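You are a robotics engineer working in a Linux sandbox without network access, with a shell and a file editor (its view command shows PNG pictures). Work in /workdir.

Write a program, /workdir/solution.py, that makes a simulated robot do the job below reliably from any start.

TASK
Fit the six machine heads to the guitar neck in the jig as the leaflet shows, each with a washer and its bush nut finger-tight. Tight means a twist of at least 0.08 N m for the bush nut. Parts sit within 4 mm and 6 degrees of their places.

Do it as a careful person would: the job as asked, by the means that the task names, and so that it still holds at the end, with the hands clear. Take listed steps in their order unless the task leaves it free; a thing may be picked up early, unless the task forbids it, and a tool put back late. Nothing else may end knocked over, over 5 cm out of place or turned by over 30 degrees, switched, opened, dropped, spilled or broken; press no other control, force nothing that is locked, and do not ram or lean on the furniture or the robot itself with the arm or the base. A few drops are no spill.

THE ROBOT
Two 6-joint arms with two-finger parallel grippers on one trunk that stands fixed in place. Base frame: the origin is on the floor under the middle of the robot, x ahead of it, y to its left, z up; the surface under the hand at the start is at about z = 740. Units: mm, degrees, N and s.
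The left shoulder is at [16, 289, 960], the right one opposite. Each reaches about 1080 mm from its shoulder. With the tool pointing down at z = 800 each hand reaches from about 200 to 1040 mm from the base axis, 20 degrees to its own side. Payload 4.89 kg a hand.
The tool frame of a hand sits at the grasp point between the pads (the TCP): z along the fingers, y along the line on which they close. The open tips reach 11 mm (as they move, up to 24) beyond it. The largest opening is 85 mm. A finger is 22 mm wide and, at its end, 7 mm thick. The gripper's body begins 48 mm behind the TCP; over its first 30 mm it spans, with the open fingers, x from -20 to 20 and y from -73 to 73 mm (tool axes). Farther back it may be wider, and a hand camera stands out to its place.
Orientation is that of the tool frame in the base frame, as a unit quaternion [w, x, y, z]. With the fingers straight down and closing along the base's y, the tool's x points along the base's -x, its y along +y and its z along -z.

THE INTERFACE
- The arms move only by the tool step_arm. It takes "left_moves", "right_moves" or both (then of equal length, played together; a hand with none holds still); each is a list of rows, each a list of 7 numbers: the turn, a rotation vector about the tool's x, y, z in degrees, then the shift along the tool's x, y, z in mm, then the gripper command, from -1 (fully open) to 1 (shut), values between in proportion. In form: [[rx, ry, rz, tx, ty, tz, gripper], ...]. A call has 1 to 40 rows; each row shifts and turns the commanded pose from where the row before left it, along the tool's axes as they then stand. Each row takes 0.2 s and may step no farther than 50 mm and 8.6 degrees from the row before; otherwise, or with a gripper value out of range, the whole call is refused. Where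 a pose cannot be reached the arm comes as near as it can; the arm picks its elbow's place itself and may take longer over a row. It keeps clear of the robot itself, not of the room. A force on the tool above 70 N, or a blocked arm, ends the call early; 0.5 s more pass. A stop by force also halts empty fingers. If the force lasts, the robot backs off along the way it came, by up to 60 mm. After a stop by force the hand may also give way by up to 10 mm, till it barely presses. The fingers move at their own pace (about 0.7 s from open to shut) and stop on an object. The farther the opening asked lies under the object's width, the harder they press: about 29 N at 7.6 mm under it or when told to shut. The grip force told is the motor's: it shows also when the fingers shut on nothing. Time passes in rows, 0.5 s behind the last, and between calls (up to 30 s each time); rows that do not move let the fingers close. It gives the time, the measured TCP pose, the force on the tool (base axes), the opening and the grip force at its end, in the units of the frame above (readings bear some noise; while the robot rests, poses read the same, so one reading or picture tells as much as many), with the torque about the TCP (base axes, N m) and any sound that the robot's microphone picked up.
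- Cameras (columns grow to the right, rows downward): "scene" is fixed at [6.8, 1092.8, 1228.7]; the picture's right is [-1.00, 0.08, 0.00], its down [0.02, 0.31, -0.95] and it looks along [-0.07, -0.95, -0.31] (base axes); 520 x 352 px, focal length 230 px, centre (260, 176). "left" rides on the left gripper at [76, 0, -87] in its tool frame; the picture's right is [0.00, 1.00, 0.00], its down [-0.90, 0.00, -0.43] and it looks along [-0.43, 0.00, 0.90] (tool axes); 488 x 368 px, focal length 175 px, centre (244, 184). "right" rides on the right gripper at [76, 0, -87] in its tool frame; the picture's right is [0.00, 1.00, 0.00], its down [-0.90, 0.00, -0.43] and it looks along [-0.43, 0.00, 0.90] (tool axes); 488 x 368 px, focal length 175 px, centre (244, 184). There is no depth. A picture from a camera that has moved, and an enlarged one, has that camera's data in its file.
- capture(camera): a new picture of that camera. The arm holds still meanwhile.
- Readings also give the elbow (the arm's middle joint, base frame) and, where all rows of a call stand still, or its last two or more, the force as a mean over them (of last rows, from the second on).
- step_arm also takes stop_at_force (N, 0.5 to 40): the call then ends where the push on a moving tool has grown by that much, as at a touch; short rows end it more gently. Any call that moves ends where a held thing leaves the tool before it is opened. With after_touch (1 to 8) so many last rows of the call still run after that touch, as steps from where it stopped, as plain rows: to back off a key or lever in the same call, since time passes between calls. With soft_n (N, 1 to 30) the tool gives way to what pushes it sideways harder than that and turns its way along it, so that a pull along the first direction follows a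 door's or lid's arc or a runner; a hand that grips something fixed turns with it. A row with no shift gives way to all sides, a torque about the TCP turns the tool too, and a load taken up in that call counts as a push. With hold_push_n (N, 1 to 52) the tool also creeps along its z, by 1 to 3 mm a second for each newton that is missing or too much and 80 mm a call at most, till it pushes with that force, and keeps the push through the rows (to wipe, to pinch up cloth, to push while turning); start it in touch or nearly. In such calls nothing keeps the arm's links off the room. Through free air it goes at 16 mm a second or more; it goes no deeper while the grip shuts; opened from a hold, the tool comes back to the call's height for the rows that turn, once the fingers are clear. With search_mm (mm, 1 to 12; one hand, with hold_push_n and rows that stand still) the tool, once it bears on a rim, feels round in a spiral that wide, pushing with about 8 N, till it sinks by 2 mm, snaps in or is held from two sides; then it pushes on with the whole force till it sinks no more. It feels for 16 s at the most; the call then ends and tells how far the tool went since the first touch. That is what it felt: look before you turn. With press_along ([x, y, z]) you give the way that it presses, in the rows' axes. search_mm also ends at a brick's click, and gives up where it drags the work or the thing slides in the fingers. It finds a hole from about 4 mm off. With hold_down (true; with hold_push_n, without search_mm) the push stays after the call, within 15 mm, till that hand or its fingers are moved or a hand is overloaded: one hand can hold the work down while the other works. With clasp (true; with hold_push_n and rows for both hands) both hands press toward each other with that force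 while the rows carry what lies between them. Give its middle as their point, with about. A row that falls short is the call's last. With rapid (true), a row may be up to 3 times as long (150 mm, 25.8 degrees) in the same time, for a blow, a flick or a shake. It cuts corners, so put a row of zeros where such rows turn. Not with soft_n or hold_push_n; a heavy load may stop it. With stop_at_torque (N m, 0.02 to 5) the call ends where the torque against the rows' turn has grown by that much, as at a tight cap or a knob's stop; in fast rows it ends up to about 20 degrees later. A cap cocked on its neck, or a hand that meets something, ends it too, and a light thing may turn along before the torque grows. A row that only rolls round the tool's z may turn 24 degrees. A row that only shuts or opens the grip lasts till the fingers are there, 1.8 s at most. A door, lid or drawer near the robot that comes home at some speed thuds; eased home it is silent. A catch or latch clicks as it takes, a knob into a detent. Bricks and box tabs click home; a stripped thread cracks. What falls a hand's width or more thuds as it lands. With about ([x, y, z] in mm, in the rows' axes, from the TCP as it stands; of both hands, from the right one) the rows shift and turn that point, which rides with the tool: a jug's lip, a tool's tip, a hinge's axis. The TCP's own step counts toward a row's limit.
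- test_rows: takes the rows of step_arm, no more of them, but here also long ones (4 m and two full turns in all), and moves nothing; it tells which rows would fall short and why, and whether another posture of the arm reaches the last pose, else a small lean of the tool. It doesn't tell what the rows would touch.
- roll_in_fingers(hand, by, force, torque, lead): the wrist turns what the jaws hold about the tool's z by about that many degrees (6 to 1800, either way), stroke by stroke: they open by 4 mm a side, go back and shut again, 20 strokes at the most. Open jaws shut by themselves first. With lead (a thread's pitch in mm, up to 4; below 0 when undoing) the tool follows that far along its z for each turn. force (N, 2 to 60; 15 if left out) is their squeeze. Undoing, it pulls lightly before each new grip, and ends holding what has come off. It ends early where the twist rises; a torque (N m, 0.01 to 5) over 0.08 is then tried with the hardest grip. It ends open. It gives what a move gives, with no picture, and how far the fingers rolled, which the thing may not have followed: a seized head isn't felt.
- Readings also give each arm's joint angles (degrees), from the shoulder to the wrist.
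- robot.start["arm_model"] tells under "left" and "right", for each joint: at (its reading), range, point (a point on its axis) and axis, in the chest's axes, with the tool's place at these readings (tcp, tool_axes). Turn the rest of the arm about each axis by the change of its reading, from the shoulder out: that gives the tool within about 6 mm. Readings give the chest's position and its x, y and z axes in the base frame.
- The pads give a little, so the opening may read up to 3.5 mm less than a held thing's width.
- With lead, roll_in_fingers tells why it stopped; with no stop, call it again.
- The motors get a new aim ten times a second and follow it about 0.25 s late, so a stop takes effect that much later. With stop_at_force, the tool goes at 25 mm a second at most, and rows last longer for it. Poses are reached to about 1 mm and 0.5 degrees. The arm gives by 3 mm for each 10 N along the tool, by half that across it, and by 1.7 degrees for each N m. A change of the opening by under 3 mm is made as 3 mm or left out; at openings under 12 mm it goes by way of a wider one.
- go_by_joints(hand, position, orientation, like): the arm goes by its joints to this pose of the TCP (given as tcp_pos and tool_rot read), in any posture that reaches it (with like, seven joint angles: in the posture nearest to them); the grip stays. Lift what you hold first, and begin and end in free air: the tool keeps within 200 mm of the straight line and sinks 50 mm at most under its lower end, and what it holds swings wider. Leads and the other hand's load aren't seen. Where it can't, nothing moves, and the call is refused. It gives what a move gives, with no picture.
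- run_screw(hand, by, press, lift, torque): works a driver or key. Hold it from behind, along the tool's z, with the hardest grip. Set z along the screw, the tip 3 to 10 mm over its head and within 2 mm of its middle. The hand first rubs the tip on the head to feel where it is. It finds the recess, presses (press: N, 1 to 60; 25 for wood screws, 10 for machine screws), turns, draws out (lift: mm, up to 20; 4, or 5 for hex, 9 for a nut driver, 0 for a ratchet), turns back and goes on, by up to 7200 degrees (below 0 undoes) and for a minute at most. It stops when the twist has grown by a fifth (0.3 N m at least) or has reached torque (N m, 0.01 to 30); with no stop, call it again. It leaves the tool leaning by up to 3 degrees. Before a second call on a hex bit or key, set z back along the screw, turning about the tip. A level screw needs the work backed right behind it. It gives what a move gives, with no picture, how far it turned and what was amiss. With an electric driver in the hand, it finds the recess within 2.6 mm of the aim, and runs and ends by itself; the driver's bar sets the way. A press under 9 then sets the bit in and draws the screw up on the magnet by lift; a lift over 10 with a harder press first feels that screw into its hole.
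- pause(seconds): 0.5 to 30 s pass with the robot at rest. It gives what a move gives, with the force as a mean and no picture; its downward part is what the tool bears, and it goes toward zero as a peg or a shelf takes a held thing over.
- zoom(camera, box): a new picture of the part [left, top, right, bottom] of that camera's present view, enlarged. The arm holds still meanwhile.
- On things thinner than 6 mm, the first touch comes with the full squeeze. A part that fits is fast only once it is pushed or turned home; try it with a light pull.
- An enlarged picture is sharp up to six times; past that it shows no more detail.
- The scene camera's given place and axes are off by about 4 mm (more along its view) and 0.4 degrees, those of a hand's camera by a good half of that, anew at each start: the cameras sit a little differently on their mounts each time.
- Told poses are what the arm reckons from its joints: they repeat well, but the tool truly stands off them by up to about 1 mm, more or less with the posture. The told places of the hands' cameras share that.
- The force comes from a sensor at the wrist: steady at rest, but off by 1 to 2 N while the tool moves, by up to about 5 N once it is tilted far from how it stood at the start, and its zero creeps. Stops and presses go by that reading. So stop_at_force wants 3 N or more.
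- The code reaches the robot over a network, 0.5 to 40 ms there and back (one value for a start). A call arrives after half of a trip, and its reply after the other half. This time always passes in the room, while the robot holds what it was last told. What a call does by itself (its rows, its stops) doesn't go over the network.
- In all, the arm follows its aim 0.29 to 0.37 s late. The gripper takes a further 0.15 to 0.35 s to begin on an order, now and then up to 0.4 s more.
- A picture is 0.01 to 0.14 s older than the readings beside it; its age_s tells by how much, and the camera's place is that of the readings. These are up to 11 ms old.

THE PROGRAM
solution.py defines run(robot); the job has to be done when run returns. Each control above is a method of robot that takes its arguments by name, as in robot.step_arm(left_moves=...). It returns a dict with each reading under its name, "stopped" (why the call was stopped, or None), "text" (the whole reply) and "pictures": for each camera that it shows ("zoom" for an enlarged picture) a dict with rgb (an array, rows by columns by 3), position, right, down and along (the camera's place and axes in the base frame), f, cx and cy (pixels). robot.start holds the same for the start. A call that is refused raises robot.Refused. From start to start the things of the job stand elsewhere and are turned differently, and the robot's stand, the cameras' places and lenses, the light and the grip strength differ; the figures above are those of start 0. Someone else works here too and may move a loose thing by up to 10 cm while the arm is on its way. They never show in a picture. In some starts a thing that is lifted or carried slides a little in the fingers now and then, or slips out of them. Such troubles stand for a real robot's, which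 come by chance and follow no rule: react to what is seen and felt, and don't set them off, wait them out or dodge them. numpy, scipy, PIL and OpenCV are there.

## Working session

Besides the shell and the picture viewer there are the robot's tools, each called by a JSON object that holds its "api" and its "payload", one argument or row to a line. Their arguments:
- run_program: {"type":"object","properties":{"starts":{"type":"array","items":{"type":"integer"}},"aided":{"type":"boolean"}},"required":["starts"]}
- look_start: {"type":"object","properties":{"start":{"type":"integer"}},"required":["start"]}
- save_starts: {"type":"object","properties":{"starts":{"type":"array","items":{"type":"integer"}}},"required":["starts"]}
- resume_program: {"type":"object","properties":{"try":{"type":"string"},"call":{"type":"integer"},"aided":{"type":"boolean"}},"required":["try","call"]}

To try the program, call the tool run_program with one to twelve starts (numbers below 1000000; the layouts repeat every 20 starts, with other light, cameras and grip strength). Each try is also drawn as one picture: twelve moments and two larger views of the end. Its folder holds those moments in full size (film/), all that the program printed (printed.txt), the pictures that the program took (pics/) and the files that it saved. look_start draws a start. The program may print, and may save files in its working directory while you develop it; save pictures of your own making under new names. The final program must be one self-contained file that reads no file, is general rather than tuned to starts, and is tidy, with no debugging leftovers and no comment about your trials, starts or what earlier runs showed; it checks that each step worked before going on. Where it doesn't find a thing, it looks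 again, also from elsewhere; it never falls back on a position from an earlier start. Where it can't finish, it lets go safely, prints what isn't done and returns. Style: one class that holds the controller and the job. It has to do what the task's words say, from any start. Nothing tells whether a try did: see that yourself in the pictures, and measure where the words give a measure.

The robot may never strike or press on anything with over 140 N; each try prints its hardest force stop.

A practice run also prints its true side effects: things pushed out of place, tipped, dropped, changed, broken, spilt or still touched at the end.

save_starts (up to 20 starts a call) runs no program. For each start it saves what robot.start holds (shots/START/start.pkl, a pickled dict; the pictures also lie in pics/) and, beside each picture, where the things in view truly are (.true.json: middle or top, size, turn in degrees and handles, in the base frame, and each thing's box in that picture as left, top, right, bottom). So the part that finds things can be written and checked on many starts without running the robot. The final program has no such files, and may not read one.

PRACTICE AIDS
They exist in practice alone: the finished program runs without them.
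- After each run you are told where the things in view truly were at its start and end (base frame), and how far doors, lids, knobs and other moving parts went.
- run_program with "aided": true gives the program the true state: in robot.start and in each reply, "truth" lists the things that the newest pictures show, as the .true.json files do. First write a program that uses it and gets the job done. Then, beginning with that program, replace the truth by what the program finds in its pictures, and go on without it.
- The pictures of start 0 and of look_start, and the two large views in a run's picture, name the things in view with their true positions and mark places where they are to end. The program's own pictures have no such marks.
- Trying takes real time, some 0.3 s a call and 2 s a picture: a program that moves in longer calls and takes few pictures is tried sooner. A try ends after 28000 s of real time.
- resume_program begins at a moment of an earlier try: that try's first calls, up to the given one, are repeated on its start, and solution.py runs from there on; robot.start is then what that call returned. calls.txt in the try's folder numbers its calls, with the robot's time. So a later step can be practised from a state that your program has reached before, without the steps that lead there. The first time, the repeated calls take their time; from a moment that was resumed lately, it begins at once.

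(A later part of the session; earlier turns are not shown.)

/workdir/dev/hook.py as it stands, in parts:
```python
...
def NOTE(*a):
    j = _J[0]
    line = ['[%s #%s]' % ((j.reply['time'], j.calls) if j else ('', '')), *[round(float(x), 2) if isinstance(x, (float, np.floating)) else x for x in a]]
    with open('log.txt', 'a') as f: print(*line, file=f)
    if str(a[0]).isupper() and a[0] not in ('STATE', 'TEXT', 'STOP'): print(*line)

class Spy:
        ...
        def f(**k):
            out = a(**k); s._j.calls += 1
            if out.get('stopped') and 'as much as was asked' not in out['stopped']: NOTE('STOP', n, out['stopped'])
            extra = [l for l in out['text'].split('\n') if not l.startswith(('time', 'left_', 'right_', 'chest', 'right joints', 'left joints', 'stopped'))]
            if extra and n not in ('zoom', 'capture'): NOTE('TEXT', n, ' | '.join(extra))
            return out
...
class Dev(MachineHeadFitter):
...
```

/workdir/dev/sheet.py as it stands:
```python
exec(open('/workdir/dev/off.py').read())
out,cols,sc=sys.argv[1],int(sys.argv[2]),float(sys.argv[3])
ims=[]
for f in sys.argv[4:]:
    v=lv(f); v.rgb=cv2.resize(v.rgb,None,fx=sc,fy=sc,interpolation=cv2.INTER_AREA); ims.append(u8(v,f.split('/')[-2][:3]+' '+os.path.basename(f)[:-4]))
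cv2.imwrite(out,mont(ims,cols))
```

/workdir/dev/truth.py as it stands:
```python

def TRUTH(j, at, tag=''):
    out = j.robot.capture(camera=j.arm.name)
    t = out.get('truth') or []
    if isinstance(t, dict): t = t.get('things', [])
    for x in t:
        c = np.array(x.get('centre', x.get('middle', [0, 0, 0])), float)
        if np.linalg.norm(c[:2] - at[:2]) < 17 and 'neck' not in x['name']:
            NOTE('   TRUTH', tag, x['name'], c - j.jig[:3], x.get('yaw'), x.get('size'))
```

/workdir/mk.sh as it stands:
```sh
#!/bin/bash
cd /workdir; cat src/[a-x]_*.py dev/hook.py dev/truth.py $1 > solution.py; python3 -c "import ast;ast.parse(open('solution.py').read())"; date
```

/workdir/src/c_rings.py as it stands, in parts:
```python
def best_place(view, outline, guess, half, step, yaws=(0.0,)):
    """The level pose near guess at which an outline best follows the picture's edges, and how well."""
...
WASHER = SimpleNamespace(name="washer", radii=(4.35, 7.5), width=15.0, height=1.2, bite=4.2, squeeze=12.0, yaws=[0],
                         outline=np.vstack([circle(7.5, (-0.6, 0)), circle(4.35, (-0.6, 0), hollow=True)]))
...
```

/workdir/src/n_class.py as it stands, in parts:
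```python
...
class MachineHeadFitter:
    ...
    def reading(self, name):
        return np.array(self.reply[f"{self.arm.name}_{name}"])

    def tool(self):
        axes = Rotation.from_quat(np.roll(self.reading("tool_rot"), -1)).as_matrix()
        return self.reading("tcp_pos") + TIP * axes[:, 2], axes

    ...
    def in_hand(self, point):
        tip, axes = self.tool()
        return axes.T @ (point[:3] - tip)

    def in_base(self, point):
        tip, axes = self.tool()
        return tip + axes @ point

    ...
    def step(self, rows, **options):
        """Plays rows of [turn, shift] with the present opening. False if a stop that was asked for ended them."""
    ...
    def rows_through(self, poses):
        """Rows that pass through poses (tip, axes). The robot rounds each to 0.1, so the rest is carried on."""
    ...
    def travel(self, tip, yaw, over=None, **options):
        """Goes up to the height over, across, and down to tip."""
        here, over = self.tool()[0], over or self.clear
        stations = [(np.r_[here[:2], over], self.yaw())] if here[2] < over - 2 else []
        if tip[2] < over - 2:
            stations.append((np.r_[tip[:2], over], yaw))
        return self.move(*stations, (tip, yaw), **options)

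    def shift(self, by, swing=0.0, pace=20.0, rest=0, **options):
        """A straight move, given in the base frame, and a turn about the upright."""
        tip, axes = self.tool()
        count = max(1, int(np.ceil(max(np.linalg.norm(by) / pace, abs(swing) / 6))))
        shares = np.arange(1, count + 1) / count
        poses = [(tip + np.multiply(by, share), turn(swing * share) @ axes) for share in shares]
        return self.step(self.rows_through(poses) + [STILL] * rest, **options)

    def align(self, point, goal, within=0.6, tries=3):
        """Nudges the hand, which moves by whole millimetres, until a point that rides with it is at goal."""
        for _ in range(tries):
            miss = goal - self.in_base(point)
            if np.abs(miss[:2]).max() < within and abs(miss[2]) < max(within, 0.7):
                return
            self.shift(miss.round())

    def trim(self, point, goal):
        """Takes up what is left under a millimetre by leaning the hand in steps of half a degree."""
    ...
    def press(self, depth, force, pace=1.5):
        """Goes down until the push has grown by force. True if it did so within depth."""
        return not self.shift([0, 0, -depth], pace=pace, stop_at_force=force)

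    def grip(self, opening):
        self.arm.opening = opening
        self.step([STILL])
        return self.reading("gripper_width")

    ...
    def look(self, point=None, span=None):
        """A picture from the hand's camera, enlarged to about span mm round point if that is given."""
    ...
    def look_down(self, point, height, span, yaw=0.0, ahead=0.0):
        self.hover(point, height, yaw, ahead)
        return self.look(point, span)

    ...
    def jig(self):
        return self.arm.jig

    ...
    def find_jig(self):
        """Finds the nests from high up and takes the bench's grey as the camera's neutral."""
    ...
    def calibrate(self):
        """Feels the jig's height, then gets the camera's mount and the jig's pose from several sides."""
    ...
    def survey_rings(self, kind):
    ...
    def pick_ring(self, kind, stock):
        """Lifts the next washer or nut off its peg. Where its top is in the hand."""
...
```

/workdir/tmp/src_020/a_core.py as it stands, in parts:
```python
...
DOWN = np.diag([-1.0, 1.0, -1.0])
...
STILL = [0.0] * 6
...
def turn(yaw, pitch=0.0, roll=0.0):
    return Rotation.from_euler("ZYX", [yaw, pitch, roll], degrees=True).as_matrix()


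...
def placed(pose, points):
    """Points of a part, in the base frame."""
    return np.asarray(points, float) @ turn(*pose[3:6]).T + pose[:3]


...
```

View /workdir/tmp/s1.png

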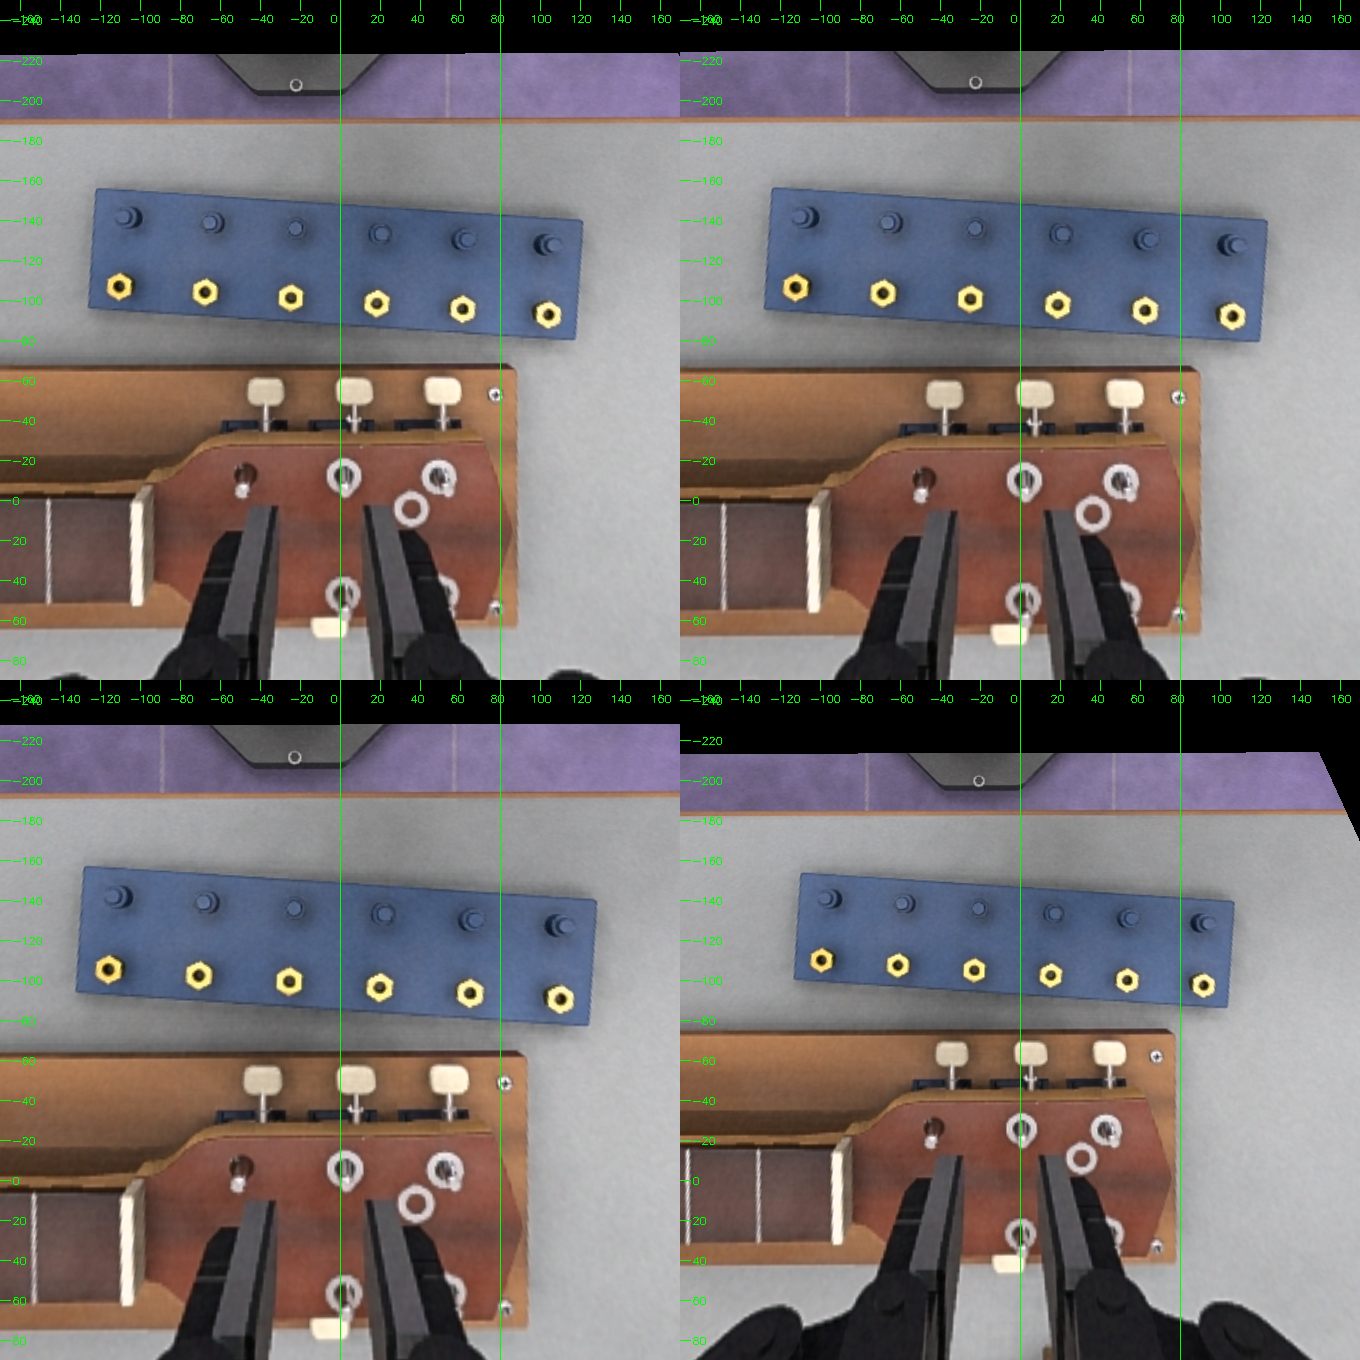

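```bash
cd /workdir && cat > dev/w2.py <<'EOF'
def goto(j, tip, axes, pace=20):
    t, a = j.tool()
    rv = Rotation.from_matrix(axes @ a.T).as_rotvec()
    n = int(np.ceil(max(np.linalg.norm(tip - t) / pace, np.degrees(np.linalg.norm(rv)) / 6, 1e-3)))
    j.step(j.rows_through([(t + (tip - t) * i / n, Rotation.from_rotvec(rv * i / n).as_matrix() @ a) for i in range(1, n + 1)]) + [STILL])

def scan(j, tag, axes, opening, offset, overlaps, lift=0):
    j.arm.opening = opening
    for k, o in enumerate(overlaps):
        tip = placed(j.jig, (-65 + o - offset, -130, 1.5 + lift))
        if k == 0: goto(j, tip + [0, 0, 20], axes, 40)
        goto(j, tip, axes)
        f0 = j.reading('ft_force')
        hit = j.press(8, 3, pace=0.6)
        j.step([STILL] * 3)
        p = (j.tool()[0] - j.jig[:3]) @ turn(j.jig[3])
        NOTE(tag, 'overlap', p[0] + 65 + offset, 'z', p[2] - lift, hit, j.reading('ft_force') - f0, j.reading('gripper_width'))
        j.shift([0, 0, 2 + lift - p[2]])
    j.shift([0, 0, 20])

def run(robot):
    j = Dev(robot); j.arm = j.left
    j.find_jig(); j.calibrate()
    scan(j, 'SIDE', DOWN, 14.0, 11, [12, 6, 4, 3, 2, 1, 0, -1])
    scan(j, 'OUTER', turn(-90) @ DOWN, 14.0, 14, [6, 4, 3, 2, 1, 0, -1])
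    lean = Rotation.from_rotvec([0, -8, 0], degrees=True).as_matrix()
    scan(j, 'INNER', lean @ turn(-90) @ DOWN, 30.0, -15 * np.cos(np.radians(8)), [5, 4, 3, 2, 1.5, 1, 0.5, 0, -1], lift=15 * np.sin(np.radians(8)))
EOF
./mk.sh dev/w2.py
```

```text
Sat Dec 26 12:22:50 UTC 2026
```

{"api": "run_program", "payload": {
  "starts": [0],
  "aided": true
}}

```text
start 0: the program ran to its end; ended at 165 s after 116 calls; force stops 0; side effects: none; picture: runs/023_start0/film.png
truly, at the start (base frame, mm): guitar neck middle [692.0, -105.0, 779.0], turned -92.0 degrees; machine head middle [386.0, -199.0, 759.0], turned 177.0 degrees; washer middle [392.0, 129.0, 757.0], turned -90.0 degrees; machine head middle [440.0, -165.0, 759.0], turned 153.0 degrees; washer middle [392.0, 87.0, 757.0], turned -90.0 degrees; machine head middle [397.0, -285.0, 759.0], turned -164.0 degrees; washer middle [392.0, 45.0, 757.0], turned -90.0 degrees; machine head middle [409.0, -471.0, 759.0], turned -40.0 degrees; washer middle [392.0, 3.0, 757.0], turned -90.0 degrees; machine head middle [415.0, -347.0, 759.0], turned 95.0 degrees; washer middle [392.0, -39.0, 757.0], turned -90.0 degrees; machine head middle [434.0, -399.0, 759.0], turned 82.0 degrees; washer middle [392.0, -81.0, 757.0], turned -90.0 degrees; bush nut middle [426.0, 129.0, 753.0], turned -90.0 degrees; bush nut middle [426.0, 87.0, 753.0], turned -90.0 degrees; bush nut middle [426.0, 45.0, 753.0], turned -90.0 degrees
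truly, at the end (base frame, mm): guitar neck middle [692.0, -105.0, 779.0], turned -92.0 degrees; machine head middle [386.0, -199.0, 759.0], turned 177.0 degrees; machine head middle [440.0, -165.0, 759.0], turned 153.0 degrees; washer middle [392.0, 87.0, 757.0], turned -90.0 degrees; machine head middle [397.0, -285.0, 759.0], turned -164.0 degrees; washer middle [392.0, 45.0, 757.0], turned -90.0 degrees; machine head middle [409.0, -471.0, 759.0], turned -40.0 degrees; washer middle [392.0, 3.0, 757.0], turned -90.0 degrees; machine head middle [415.0, -347.0, 759.0], turned 95.0 degrees; washer middle [392.0, -39.0, 757.0], turned -90.0 degrees; machine head middle [434.0, -399.0, 759.0], turned 82.0 degrees; washer middle [392.0, -81.0, 757.0], turned -90.0 degrees; bush nut middle [426.0, 87.0, 753.0], turned -90.0 degrees; bush nut middle [426.0, -39.0, 753.0], turned -90.0 degrees; bush nut middle [426.0, -81.0, 753.0], turned -90.0 degrees; peg board middle [409.0, 24.0, 749.0], turned -90.0 degrees
[31.3 #18] SIDE overlap 11.63 z 0.1 True [ 0.4 -0.3  0.8] 14.3
[35.6 #22] SIDE overlap 5.93 z 0.0 True [-0.3  0.3  0.9] 14.3
[40.1 #26] SIDE overlap 3.53 z -0.1 True [ 0.   0.4 -0.2] 14.3
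[45.1 #30] SIDE overlap 2.63 z 0.1 True [-0.3  0.2  0.3] 14.3
[50.1 #34] SIDE overlap 2.63 z -0.1 True [-0.2  0.4  0.2] 14.3
[55.1 #38] SIDE overlap 0.73 z -0.0 True [-0.4 -0.2 -0.2] 14.3
[61.5 #42] SIDE overlap -0.17 z -7.0 False [ 0.  -0.2  0.3] 14.3
[68.0 #46] SIDE overlap -0.37 z -5.8 False [-0.2  0.5  0.7] 14.3
[78.0 #52] OUTER overlap 5.56 z 0.1 True [ 0.2 -0.1  0.1] 14.3
[82.6 #56] OUTER overlap 4.97 z -0.0 True [ 0.2 -0.2  0.1] 14.3
[87.1 #60] OUTER overlap 2.87 z -0.0 True [-0.4  0.   0.6] 14.3
[91.9 #64] OUTER overlap 1.87 z -0.2 True [-0.4 -0.3  0.3] 14.3
[96.9 #68] OUTER overlap 1.77 z -0.1 True [0.3 0.4 0. ] 14.3
[103.3 #72] OUTER overlap -0.53 z -5.7 False [0.3 0.1 0.6] 14.3
[110.2 #76] OUTER overlap -0.44 z -5.5 True [0.1 0.5 0.2] 14.3
[117.3 #82] INNER overlap 5.55 z 0.05 True [-0.1 -0.2  0.3] 30.4
[122.2 #86] INNER overlap 3.99 z -0.35 True [-0.2  0.3  0. ] 30.4
[127.4 #90] INNER overlap 3.09 z -0.45 True [-0.6  0.4  0. ] 30.4
[132.4 #94] INNER overlap 1.65 z -0.85 True [ 0.1 -0.1  0.5] 30.4
[138.4 #98] INNER overlap 0.79 z -3.92 True [-0.2 -0.2 -0.9] 30.8
[144.8 #102] INNER overlap 0.12 z -5.26 True [-0.1  0.7  0.1] 30.4
[150.9 #106] INNER overlap 0.59 z -5.26 True [0.1 0.3 0.3] 30.4
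[157.5 #110] INNER overlap -0.05 z -5.25 True [ 0.  -0.1  0.4] 30.4
[163.8 #114] INNER overlap -0.87 z -5.33 True [-0.1  0.2  0.6] 30.4
```

```bash
cd /workdir && cat > dev/wlib.py <<'EOF'
def truth_of(j, name, near=None):
    out = j.robot.capture(camera=j.arm.name)
    t = out.get('truth') or []
    if isinstance(t, dict): t = t.get('things', [])
    c = [np.array(x.get('centre', x.get('middle')), float) for x in t if name in x['name']]
    if near is not None: return min(c, key=lambda p: np.linalg.norm(p[:2] - near[:2])) if c else np.full(3, np.nan)
    return c

def goto(j, tip, axes, pace=20, rest=1, **o):
    t, a = j.tool()
    rv = Rotation.from_matrix(axes @ a.T).as_rotvec()
    n = int(np.ceil(max(np.linalg.norm(tip - t) / pace, np.degrees(np.linalg.norm(rv)) / 6, 1e-3)))
    return j.step(j.rows_through([(t + (tip - t) * i / n, Rotation.from_rotvec(rv * i / n).as_matrix() @ a) for i in range(1, n + 1)]) + [STILL] * rest, **o)

def see_flat(j, guess, reach=5):
    j.arm.opening = 24.0
    goto(j, np.r_[guess[:2], guess[2] + 14], DOWN)
    view = j.look(guess, 60)
    pose, met = best_place(view, WASHER.outline, guess, (reach, reach, 0), 0.4)
    return pose[:3], met

def lay_washer(j):
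    j.arm = j.left
    j.find_jig(); j.calibrate()
    point = j.pick_ring(WASHER, [])
    spot = placed(j.jig, (-130, 190, -12))
    j.travel(spot + [0, 0, 6], 0)
    j.press(8, 3)
    j.grip(24.0); j.shift([0, 0, 10])
    return spot + [0, 0, 1.2]
EOF
cat dev/wlib.py > dev/w3.py; cat >> dev/w3.py <<'EOF'

def run(robot):
    j = Dev(robot)
    w = lay_washer(j)
    for tilt, along, force, opening in ((0, 0, 25, 12), (0, 0, 45, 12), (0, 9.5, 6, 12), (0, 9.5, 25, 12), (30, 1, 6, 12), (45, 1, 6, 12), (60, 2, 6, 12), (70, 2.5, 4, 12), (70, 3.5, 4, 12)):
        w, met = see_flat(j, w, 8)
        if met < 0.6:
            t = truth_of(j, 'washer', w); NOTE('LOST', met, t); w, met = see_flat(j, np.r_[t[:2], w[2]])
        j.arm.opening = 20.0
        axes = turn(0, tilt) @ DOWN
        low = np.array([-11.0, 0, 0]) if tilt else np.array([-along, 0, 0])
        back = np.array([along if tilt else 0, 0, 0])
        spot = np.r_[w[:2], j.bench + 1] - back
        goto(j, spot + [0, 0, 12] - axes @ low, axes)
        goto(j, spot - axes @ low, axes, pace=6)
        j.align(low, spot, within=0.55)
        f0 = j.reading('ft_force')[2]
        j.step([STILL] * 5, hold_push_n=force, press_along=list(j.tool()[1].T @ [0, 0, -1]))
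        p1, f1 = j.in_base(low) - np.r_[w[:2], j.bench], j.reading('ft_force')[2] - f0
        j.grip(opening); j.step([STILL] * 3)
        z2, f2, wd, gf = j.in_base(low)[2] - j.bench, j.reading('ft_force')[2] - f0, j.reading('gripper_width'), j.reading('gripper_force')
        j.look(w, 50)
        try: j.shift([0, 0, 8 + 0.3 * force], pace=3, rest=1)
        except Mishap as m: NOTE('LEFT', m)
        NOTE('TRY', tilt, along, force, met, 'down', p1, f1, 'shut', z2, f2, wd, gf, 'up', j.reading('gripper_width'), j.reading('gripper_force'), truth_of(j, 'washer', w) - w)
        j.press(20, 3)
        j.grip(24.0); j.shift([0, 0, 14])
EOF
./mk.sh dev/w3.py
```

```text
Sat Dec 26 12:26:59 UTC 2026
```

{"api": "run_program", "payload": {
  "starts": [0],
  "aided": true
}}

```text
start 0: the program crashed; ended at 65 s after 44 calls; force stops 1, the hardest at 70 N; side effects: mh washer5 is still touched; picture: runs/024_start0/film.png
truly, at the start (base frame, mm): guitar neck middle [692.0, -105.0, 779.0], turned -92.0 degrees; machine head middle [386.0, -199.0, 759.0], turned 177.0 degrees; washer middle [392.0, 129.0, 757.0], turned -90.0 degrees; machine head middle [440.0, -165.0, 759.0], turned 153.0 degrees; washer middle [392.0, 87.0, 757.0], turned -90.0 degrees; machine head middle [397.0, -285.0, 759.0], turned -164.0 degrees; washer middle [392.0, 45.0, 757.0], turned -90.0 degrees; machine head middle [409.0, -471.0, 759.0], turned -40.0 degrees; washer middle [392.0, 3.0, 757.0], turned -90.0 degrees; machine head middle [415.0, -347.0, 759.0], turned 95.0 degrees; washer middle [392.0, -39.0, 757.0], turned -90.0 degrees; machine head middle [434.0, -399.0, 759.0], turned 82.0 degrees; washer middle [392.0, -81.0, 757.0], turned -90.0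 degrees; bush nut middle [426.0, 129.0, 753.0], turned -90.0 degrees; bush nut middle [426.0, 87.0, 753.0], turned -90.0 degrees; bush nut middle [426.0, 45.0, 753.0], turned -90.0 degrees
truly, at the end (base frame, mm): guitar neck middle [692.0, -105.0, 779.0], turned -92.0 degrees; machine head middle [386.0, -199.0, 759.0], turned 177.0 degrees; washer middle [392.0, 129.0, 757.0], turned -90.0 degrees; machine head middle [440.0, -165.0, 759.0], turned 153.0 degrees; washer middle [392.0, 87.0, 757.0], turned -90.0 degrees; machine head middle [397.0, -285.0, 759.0], turned -164.0 degrees; washer middle [392.0, 45.0, 757.0], turned -90.0 degrees; machine head middle [409.0, -471.0, 759.0], turned -40.0 degrees; washer middle [392.0, 3.0, 757.0], turned -90.0 degrees; machine head middle [415.0, -347.0, 759.0], turned 95.0 degrees; washer middle [392.0, -39.0, 757.0], turned -90.0 degrees; machine head middle [434.0, -399.0, 759.0], turned 82.0 degrees; washer middle [419.0, 241.0, 741.0], turned -90.0 degrees; bush nut middle [426.0, 129.0, 753.0], turned -90.0 degrees; bush nut middle [426.0, 87.0, 753.0], turned -90.0 degrees; bush nut middle [426.0, 45.0, 753.0], turned -90.0 degrees
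[53.0 #34] LEFT stopped in row 6 (left hand): the held thing left the tool; the commanded pose is now the measured one
[53.0 #35] TRY 0 0 25 0.98 down [ 0.72  0.17 -0.4 ] 23.6 shut 0.1 24.0 9.2 0.5 up 12.1 0.3 [ 0.32 -1.33 -0.4 ]
Traceback (most recent call last):
  File "solution.py", line 1138, in run
    j.grip(opening); j.step([STILL] * 3)
    ~~~~~~^^^^^^^^^
  File "solution.py", line 486, in grip
    self.step([STILL])
    ~~~~~~~~~^^^^^^^^^
  File "solution.py", line 417, in step
    raise Mishap(stopped)
<run_path>.Mishap: stopped in row 1 (left hand): the force on the tool passed its limit at 70 N (the readings are from after the stop); the commanded pose is now the measured one
```

```bash
cd /workdir && python3 dev/sheet.py tmp/s1.png 2 1 runs/024_start0/v*_run.pkl runs/024_start0/v*_see_flat.pkl; sed -i 's/((0, 0, 25, 12), (0, 0, 45, 12), (0, 9.5, 6, 12), (0, 9.5, 25, 12), /((0, 0, 25, 13), (0, 9.5, 6, 12.5), (0, 9.5, 18, 12.5), /; s/(30, 1, 6, 12), (45, 1, 6, 12), (60, 2, 6, 12), (70, 2.5, 4, 12), (70, 3.5, 4, 12)/(30, 1, 6, 12.5), (45, 1, 6, 12.5), (60, 2, 6, 12.5), (70, 2.5, 4, 12.5), (70, 3.5, 4, 12.5)/' dev/w3.py; ./mk.sh dev/w3.py
```

```text
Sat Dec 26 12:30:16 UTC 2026
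```

View /workdir/tmp/s1.png

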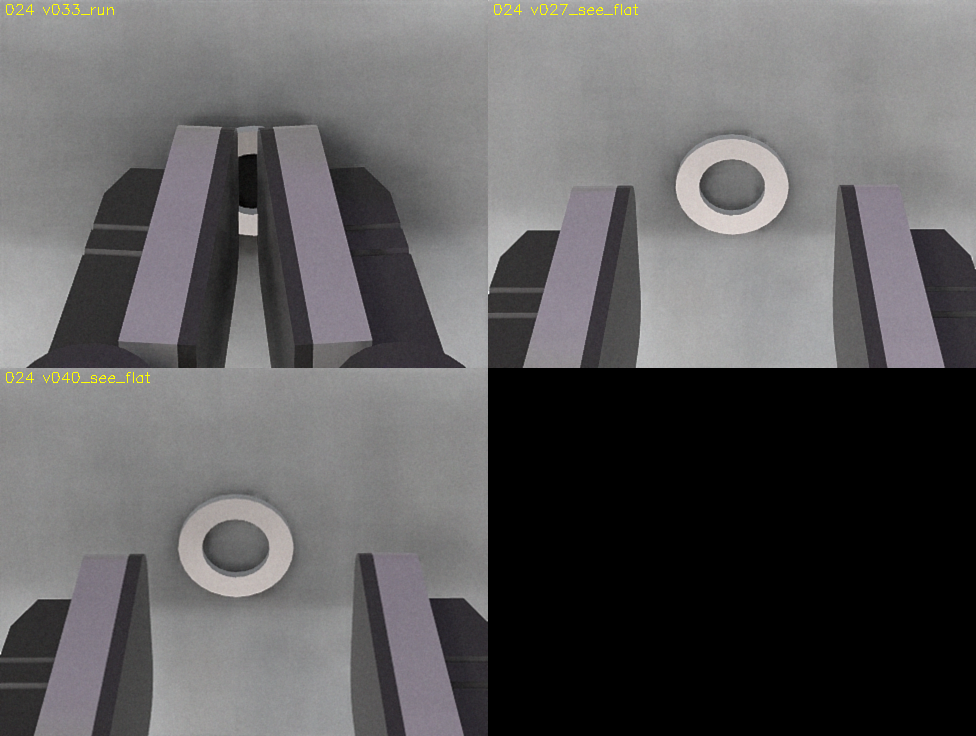

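{"api": "run_program", "payload": {
  "starts": [0],
  "aided": true
}}

```text
start 0: the program crashed; ended at 95 s after 71 calls; force stops 0; side effects: mh washer5 is still touched; picture: runs/025_start0/film.png
truly, at the start (base frame, mm): guitar neck middle [692.0, -105.0, 779.0], turned -92.0 degrees; machine head middle [386.0, -199.0, 759.0], turned 177.0 degrees; washer middle [392.0, 129.0, 757.0], turned -90.0 degrees; machine head middle [440.0, -165.0, 759.0], turned 153.0 degrees; washer middle [392.0, 87.0, 757.0], turned -90.0 degrees; machine head middle [397.0, -285.0, 759.0], turned -164.0 degrees; washer middle [392.0, 45.0, 757.0], turned -90.0 degrees; machine head middle [409.0, -471.0, 759.0], turned -40.0 degrees; washer middle [392.0, 3.0, 757.0], turned -90.0 degrees; machine head middle [415.0, -347.0, 759.0], turned 95.0 degrees; washer middle [392.0, -39.0, 757.0], turned -90.0 degrees; machine head middle [434.0, -399.0, 759.0], turned 82.0 degrees; washer middle [392.0, -81.0, 757.0], turned -90.0 degrees; bush nut middle [426.0, 129.0, 753.0], turned -90.0 degrees; bush nut middle [426.0, 87.0, 753.0], turned -90.0 degrees; bush nut middle [426.0, 45.0, 753.0], turned -90.0 degrees
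truly, at the end (base frame, mm): guitar neck middle [692.0, -105.0, 779.0], turned -92.0 degrees; machine head middle [386.0, -199.0, 759.0], turned 177.0 degrees; washer middle [392.0, 129.0, 757.0], turned -90.0 degrees; machine head middle [440.0, -165.0, 759.0], turned 153.0 degrees; washer middle [392.0, 87.0, 757.0], turned -90.0 degrees; machine head middle [397.0, -285.0, 759.0], turned -164.0 degrees; washer middle [392.0, 45.0, 757.0], turned -90.0 degrees; machine head middle [409.0, -471.0, 759.0], turned -40.0 degrees; washer middle [392.0, 3.0, 757.0], turned -90.0 degrees; machine head middle [415.0, -347.0, 759.0], turned 95.0 degrees; washer middle [392.0, -39.0, 757.0], turned -90.0 degrees; machine head middle [434.0, -399.0, 759.0], turned 82.0 degrees; washer middle [419.0, 246.0, 741.0], turned -80.0 degrees; bush nut middle [426.0, 129.0, 753.0], turned -90.0 degrees; bush nut middle [426.0, 87.0, 753.0], turned -90.0 degrees; bush nut middle [426.0, 45.0, 753.0], turned -90.0 degrees
[54.5 #36] TRY 0 0 25 0.98 down [-0.73 -0.45 -0.4 ] 23.7 shut -0.0 26.4 12.8 6.0 up 13.6 0.0 [ 0.37 -0.25 -0.4 ]
[68.2 #49] TRY 0 9.5 6 0.98 down [-0.43 -0.19 -0.5 ] 5.9 shut 0.76 8.5 9.7 1.4 up 12.3 0.1 [-0.03 -0.85 -0.4 ]
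[82.4 #61] LEFT stopped in row 5 (left hand): the held thing left the tool; the commanded pose is now the measured one
[82.4 #62] TRY 0 9.5 18 0.98 down [-0.73 -0.06 -0.6 ] 18.0 shut 0.28 18.6 12.8 1.0 up 12.3 0.0 [-0.23 -0.15 -0.4 ]
Traceback (most recent call last):
  File "solution.py", line 1138, in run
    j.grip(opening); j.step([STILL] * 3)
    ~~~~~~^^^^^^^^^
  File "solution.py", line 486, in grip
    self.step([STILL])
    ~~~~~~~~~^^^^^^^^^
  File "solution.py", line 417, in step
    raise Mishap(stopped)
<run_path>.Mishap: stopped in row 1 (left hand): the held thing left the tool; the commanded pose is now the measured one
```

```bash
cd /workdir && sed -i 's/((0, 0, 25, 13), (0, 9.5, 6, 12.5), (0, 9.5, 18, 12.5), (30, 1, 6, 12.5), (45, 1, 6, 12.5), (60, 2, 6, 12.5), (70, 2.5, 4, 12.5), (70, 3.5, 4, 12.5))/((45, 1, 3, 13), (45, 0, 3, 13), (60, 2, 3, 13), (60, 1, 3, 13), (70, 2.5, 3, 13), (70, 3.5, 3, 13), (75, 4, 3, 13))/; s/j.grip(opening); j.step(\[STILL\] \* 3)/j.arm.opening = opening; safe(j.step, [STILL] * 4)/; s/        j.press(20, 3)/        safe(j.press, 20, 3)/; s/        j.grip(24.0); j.shift(\[0, 0, 14\])/        safe(j.grip, 24.0); j.shift([0, 0, 14])/' dev/w3.py; cat >> dev/wlib.py <<'EOF'

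def safe(f, *a, **k):
    try: return f(*a, **k)
    except Mishap as m: NOTE('OOPS', str(m)[:70])
EOF
tail -4 dev/wlib.py >> dev/w3.py; ./mk.sh dev/w3.py
```

```text
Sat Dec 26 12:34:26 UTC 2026
```

{"api": "run_program", "payload": {
  "starts": [0],
  "aided": true
}}

```text
start 0: the program ran to its end; ended at 159 s after 114 calls; force stops 0; side effects: none; picture: runs/026_start0/film.png
truly, at the start (base frame, mm): guitar neck middle [692.0, -105.0, 779.0], turned -92.0 degrees; machine head middle [386.0, -199.0, 759.0], turned 177.0 degrees; washer middle [392.0, 129.0, 757.0], turned -90.0 degrees; machine head middle [440.0, -165.0, 759.0], turned 153.0 degrees; washer middle [392.0, 87.0, 757.0], turned -90.0 degrees; machine head middle [397.0, -285.0, 759.0], turned -164.0 degrees; washer middle [392.0, 45.0, 757.0], turned -90.0 degrees; machine head middle [409.0, -471.0, 759.0], turned -40.0 degrees; washer middle [392.0, 3.0, 757.0], turned -90.0 degrees; machine head middle [415.0, -347.0, 759.0], turned 95.0 degrees; washer middle [392.0, -39.0, 757.0], turned -90.0 degrees; machine head middle [434.0, -399.0, 759.0], turned 82.0 degrees; washer middle [392.0, -81.0, 757.0], turned -90.0 degrees; bush nut middle [426.0, 129.0, 753.0], turned -90.0 degrees; bush nut middle [426.0, 87.0, 753.0], turned -90.0 degrees; bush nut middle [426.0, 45.0, 753.0], turned -90.0 degrees
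truly, at the end (base frame, mm): guitar neck middle [692.0, -105.0, 779.0], turned -92.0 degrees; machine head middle [386.0, -199.0, 759.0], turned 177.0 degrees; washer middle [392.0, 129.0, 757.0], turned -90.0 degrees; machine head middle [440.0, -165.0, 759.0], turned 153.0 degrees; washer middle [392.0, 87.0, 757.0], turned -90.0 degrees; machine head middle [397.0, -285.0, 759.0], turned -164.0 degrees; washer middle [392.0, 45.0, 757.0], turned -90.0 degrees; machine head middle [409.0, -471.0, 759.0], turned -40.0 degrees; washer middle [392.0, 3.0, 757.0], turned -90.0 degrees; machine head middle [415.0, -347.0, 759.0], turned 95.0 degrees; washer middle [392.0, -39.0, 757.0], turned -90.0 degrees; machine head middle [434.0, -399.0, 759.0], turned 82.0 degrees; washer middle [414.0, 249.0, 741.0], turned -90.0 degrees; bush nut middle [426.0, 129.0, 753.0], turned -90.0 degrees; bush nut middle [426.0, 87.0, 753.0], turned -90.0 degrees; bush nut middle [426.0, 45.0, 753.0], turned -90.0 degrees
[52.6 #34] TRY 45 1 3 0.98 down [-0.52  0.46  0.07] -0.1 shut -0.23 0.4 13.2 0.2 up 13.2 0.0 [-2.03  0.26 -0.4 ]
[69.8 #48] TRY 45 0 3 0.98 down [ 0.28 -0.09 -0.33] 0.7 shut -0.23 0.3 13.2 0.1 up 13.2 0.1 [-0.83  0.16 -0.4 ]
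[85.5 #60] TRY 60 2 3 0.98 down [-2.1   0.03  0.  ] -0.3 shut 0.34 0.7 13.2 0.0 up 13.2 0.1 [-0.43 -0.04 -0.4 ]
[102.1 #72] TRY 60 1 3 0.98 down [-0.6 -0.   0.9] -0.4 shut 0.9 -0.3 13.2 0.0 up 13.2 0.1 [ 0.57 -0.24 -0.4 ]
[118.7 #84] TRY 70 2.5 3 0.98 down [-2.32 -0.22  2.83] -3.2 shut 2.83 -5.0 13.2 0.0 up 13.2 0.0 [ 0.37 -0.14 -0.4 ]
[135.8 #96] TRY 70 3.5 3 0.98 down [-3.68 -0.49  1.9 ] -1.7 shut 1.9 -2.5 13.2 0.1 up 13.2 0.1 [ 0.17 -0.34 -0.4 ]
[155.6 #111] TRY 75 4 3 0.98 down [-1.28  1.04  9.29] -28.2 shut 9.65 -29.6 13.2 0.0 up 13.2 0.1 [ 0.07 -0.34 -0.4 ]
```

```bash
cd /workdir && python3 dev/sheet.py tmp/s1.png 3 1 $(ls runs/026_start0/v*_run.pkl | head -6)
```

```text
(no output)
```

View /workdir/tmp/s1.png

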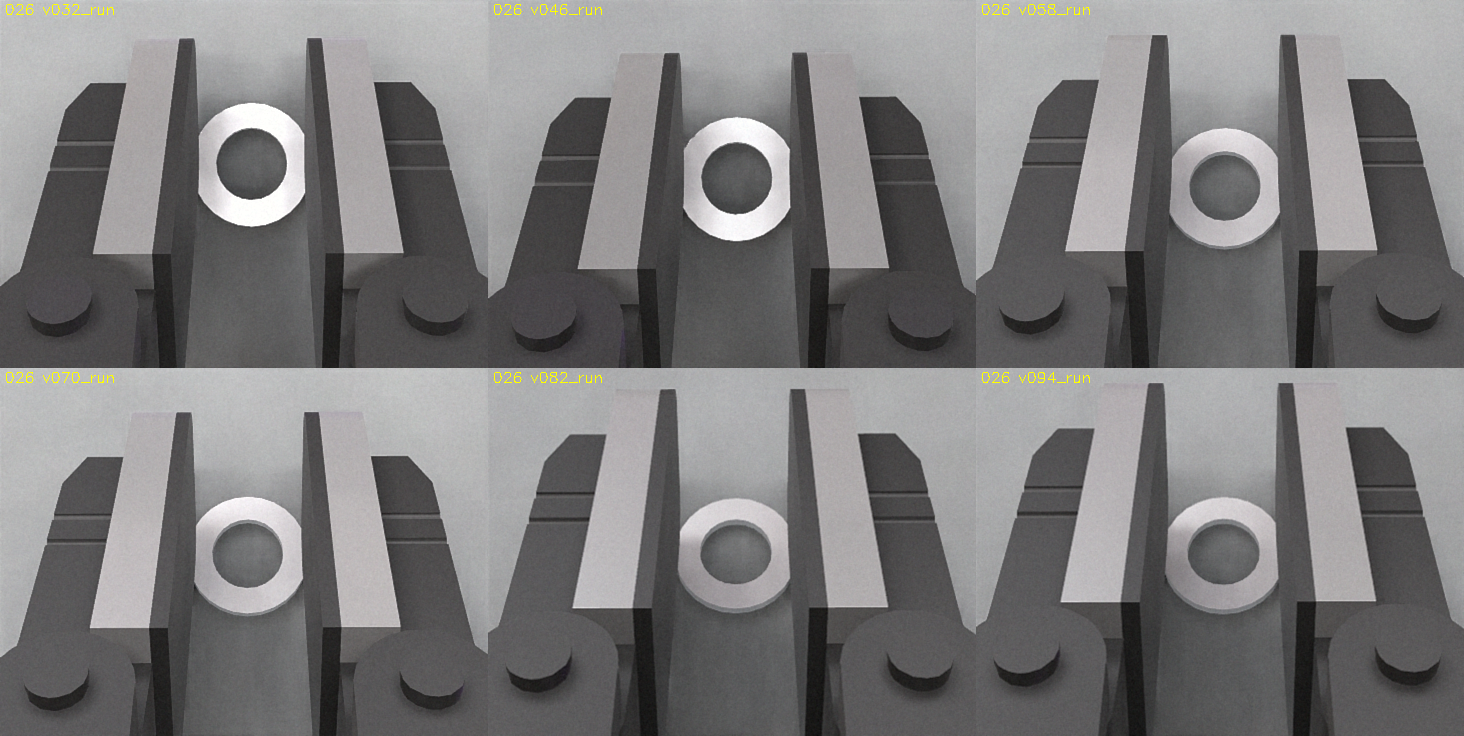

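```bash
cd /workdir && cat dev/wlib.py > dev/w4.py; cat >> dev/w4.py <<'EOF'

LINE = np.array([[0.0, y, -1, 0, 0, 0] for y in np.r_[-22:-8:0.5, 9:23:0.5]])

def see_over(j, w, edge):
    """w: washer guess (top), edge: pose on the edge line, +x inward."""
    view = j.look_down(w, w[2] + 25, 60, yaw=edge[3], ahead=-6)
    pose, met = best_place(view, WASHER.outline, w, (6, 6, 0), 0.4)
    w = pose[:3]
    foot = placed(edge, [0, ((w - edge[:3]) @ turn(edge[3]))[1], 0])
    e, emet = best_place(view, LINE, foot, (3, 0, 0), 0.3, edge[3] + np.arange(-3, 3.1, 0.5))
    return w, e, ((w - e[:3]) @ turn(e[3]))[0], met, emet

def drag(j, w, by, yaw, back=0.0):
    j.arm.opening = 0.0
    at = w + turn(yaw) @ [back, 0, 0]
    j.travel(at + [0, 0, 2], yaw, over=w[2] + 14, rest=1)
    j.press(5, 3)
    j.shift([0, 0, -1], rest=2)
    t0, f0 = j.tool()[0], j.reading('ft_force')
    j.shift(by, pace=3, rest=2)
    NOTE('DRAG', by, j.tool()[0] - t0, 'z', t0[2] - w[2], f0, j.reading('ft_force'))
    j.shift([0, 0, 4], pace=2)

def run(robot):
    j = Dev(robot); j.arm = j.left
    j.find_jig(); j.calibrate()
    stock = j.survey_rings(WASHER)
    a, b = stock[2].copy(), stock[3].copy()
    yaw = np.degrees(np.arctan2(*(stock[-1] - stock[0])[[1, 0]])) - 90
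    j.pick_ring(WASHER, [stock[2]])
    top = j.bench + 8
    mid = (a + b) / 2
    w = np.r_[(mid + turn(yaw) @ [12, 0, 0])[:2], top + 1.2]
    j.travel(w + [0, 0, 3], yaw, over=top + 22)
    j.press(8, 3); NOTE('BOARD', j.tool()[0][2] - j.bench)
    j.grip(22.0); j.shift([0, 0, 14])
    edge = np.r_[(mid + turn(yaw) @ [-13, 0, 0])[:2], top, yaw, 0, 0]
    for want in (3.5, 2.5, 1.8, 1.0):
        for _ in range(4):
            w, edge, c, met, emet = see_over(j, w, edge)
            NOTE('SEE', c, met, emet, w - j.jig[:3], edge[3])
            if abs(c - want) < 0.55: break
            by = turn(edge[3]) @ [want - c, 0, 0]
            drag(j, w, by, edge[3], back=5); w = w + by
        j.arm.opening = 20.0
        spot = np.r_[(w + turn(edge[3]) @ [-c - 11.4, 0, 0])[:2], top - 3.5]
        j.travel(spot + turn(edge[3]) @ [-2, 0, 0], edge[3], over=top + 16, pace=15, stop_at_force=6)
        j.align(np.zeros(3), spot); j.trim(np.zeros(3), spot)
        off = j.in_hand(w)
        safe(j.grip, 11.0 if 0 else 12.2); 
        wd, gf = j.reading('gripper_width'), j.reading('gripper_force')
        j.look(w, 50)
        safe(j.shift, [0, 0, 8], pace=3, rest=1)
        NOTE('PINCH', c, off, wd, gf, 'up', j.reading('gripper_width'), j.reading('gripper_force'), truth_of(j, 'washer', w) - w)
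        j.look(w + [0, 0, 8], 50)
        if j.reading('gripper_force') > 3:
            j.shift(turn(edge[3]) @ [6, 0, 0]); safe(j.press, 10, 3); w = w + turn(edge[3]) @ [6, 0, 0]
        safe(j.grip, 20.0); j.shift([0, 0, 10])
EOF
./mk.sh dev/w4.py
```

```text
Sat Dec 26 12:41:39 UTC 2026
```

{"api": "run_program", "payload": {
  "starts": [0],
  "aided": true
}}

```text
start 0: the program crashed; ended at 110 s after 76 calls; force stops 0; side effects: mh pegs is still touched; picture: runs/027_start0/film.png
truly, at the start (base frame, mm): guitar neck middle [692.0, -105.0, 779.0], turned -92.0 degrees; machine head middle [386.0, -199.0, 759.0], turned 177.0 degrees; washer middle [392.0, 129.0, 757.0], turned -90.0 degrees; machine head middle [440.0, -165.0, 759.0], turned 153.0 degrees; washer middle [392.0, 87.0, 757.0], turned -90.0 degrees; machine head middle [397.0, -285.0, 759.0], turned -164.0 degrees; washer middle [392.0, 45.0, 757.0], turned -90.0 degrees; machine head middle [409.0, -471.0, 759.0], turned -40.0 degrees; washer middle [392.0, 3.0, 757.0], turned -90.0 degrees; machine head middle [415.0, -347.0, 759.0], turned 95.0 degrees; washer middle [392.0, -39.0, 757.0], turned -90.0 degrees; machine head middle [434.0, -399.0, 759.0], turned 82.0 degrees; washer middle [392.0, -81.0, 757.0], turned -90.0 degrees; bush nut middle [426.0, 129.0, 753.0], turned -90.0 degrees; bush nut middle [426.0, 87.0, 753.0], turned -90.0 degrees; bush nut middle [426.0, 45.0, 753.0], turned -90.0 degrees
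truly, at the end (base frame, mm): guitar neck middle [692.0, -105.0, 779.0], turned -92.0 degrees; machine head middle [386.0, -199.0, 759.0], turned 177.0 degrees; washer middle [379.0, 121.0, 757.0], turned -92.0 degrees; machine head middle [440.0, -165.0, 759.0], turned 153.0 degrees; washer middle [388.0, 91.0, 749.0], turned 26.0 degrees; machine head middle [397.0, -285.0, 759.0], turned -164.0 degrees; washer middle [362.0, 19.0, 741.0], turned 140.0 degrees; machine head middle [409.0, -471.0, 759.0], turned -40.0 degrees; washer middle [396.0, 16.0, 749.0], turned -91.0 degrees; machine head middle [415.0, -347.0, 759.0], turned 95.0 degrees; washer middle [378.0, -46.0, 757.0], turned -92.0 degrees; machine head middle [434.0, -399.0, 759.0], turned 82.0 degrees; washer middle [379.0, -89.0, 758.0], turned -88.0 degrees; bush nut middle [413.0, 120.0, 753.0], turned -98.0 degrees; bush nut middle [412.0, 78.0, 753.0], turned -91.0 degrees; bush nut middle [409.0, 37.0, 754.0], turned -93.0 degrees
[37.6 #23] BOARD 7.7
[46.9 #27] SEE 21.87 0.99 0.0 [-149.39  -31.34   -2.8 ] -3.0
[53.9 #31] DRAG [-18.34   0.96   0.  ] [-17.45   1.3   -0.2 ] z -0.1 [0.3 0.4 3.2] [2.1 0.3 3.1]
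[57.5 #34] SEE 9.44 0.06 0.1 [-164.53  -25.58   -2.8 ] -4.0
[63.0 #38] DRAG [-5.92  0.41  0.  ] [-5.1  0.1  0.2] z 0.8 [-0.2  0.4  3.3] [2.2 0.  2.6]
[66.7 #41] SEE 5.9 0.08 0.08 [-166.06  -25.67   -2.8 ] -7.0
[72.1 #45] DRAG [-2.39  0.29  0.  ] [-1.55  0.2   0.  ] z -0.2 [-0.2  0.8  3. ] [1.6 0.3 3. ]
[75.7 #48] SEE 1.98 0.08 0.12 [-169.24  -23.08   -2.8 ] -8.0
[80.9 #52] DRAG [ 1.51 -0.21  0.  ] [ 0.05  0.05 -0.1 ] z 6.4 [0.2 0.6 4. ] [-1.8  0.8  4.5]
[92.0 #63] PINCH 1.98 [-10.41   3.63  -0.64] 24.4 18.8 up 21.1 19.4 [ 11.7  -21.65  -0.4 ]
[99.6 #70] SEE 2.84 0.19 0.03 [-168.19  -19.72   -2.8 ] -9.5
Traceback (most recent call last):
  File "solution.py", line 1170, in run
    j.align(np.zeros(3), spot); j.trim(np.zeros(3), spot)
                                ~~~~~~^^^^^^^^^^^^^^^^^^^
  File "solution.py", line 478, in trim
    self.step([[*lean, 0, 0, 0, 0]])
    ~~~~~~~~~^^^^^^^^^^^^^^^^^^^^^^^
  File "solution.py", line 417, in step
    raise Mishap(stopped)
<run_path>.Mishap: stopped in row 1 (left hand): the held thing left the tool; the commanded pose is now the measured one
```

```bash
cd /workdir && python3 dev/sheet.py tmp/s1.png 3 1 $(ls runs/027_start0/v*_see_over.pkl runs/027_start0/v*_run.pkl | head -6)
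```

```text
(no output)
```

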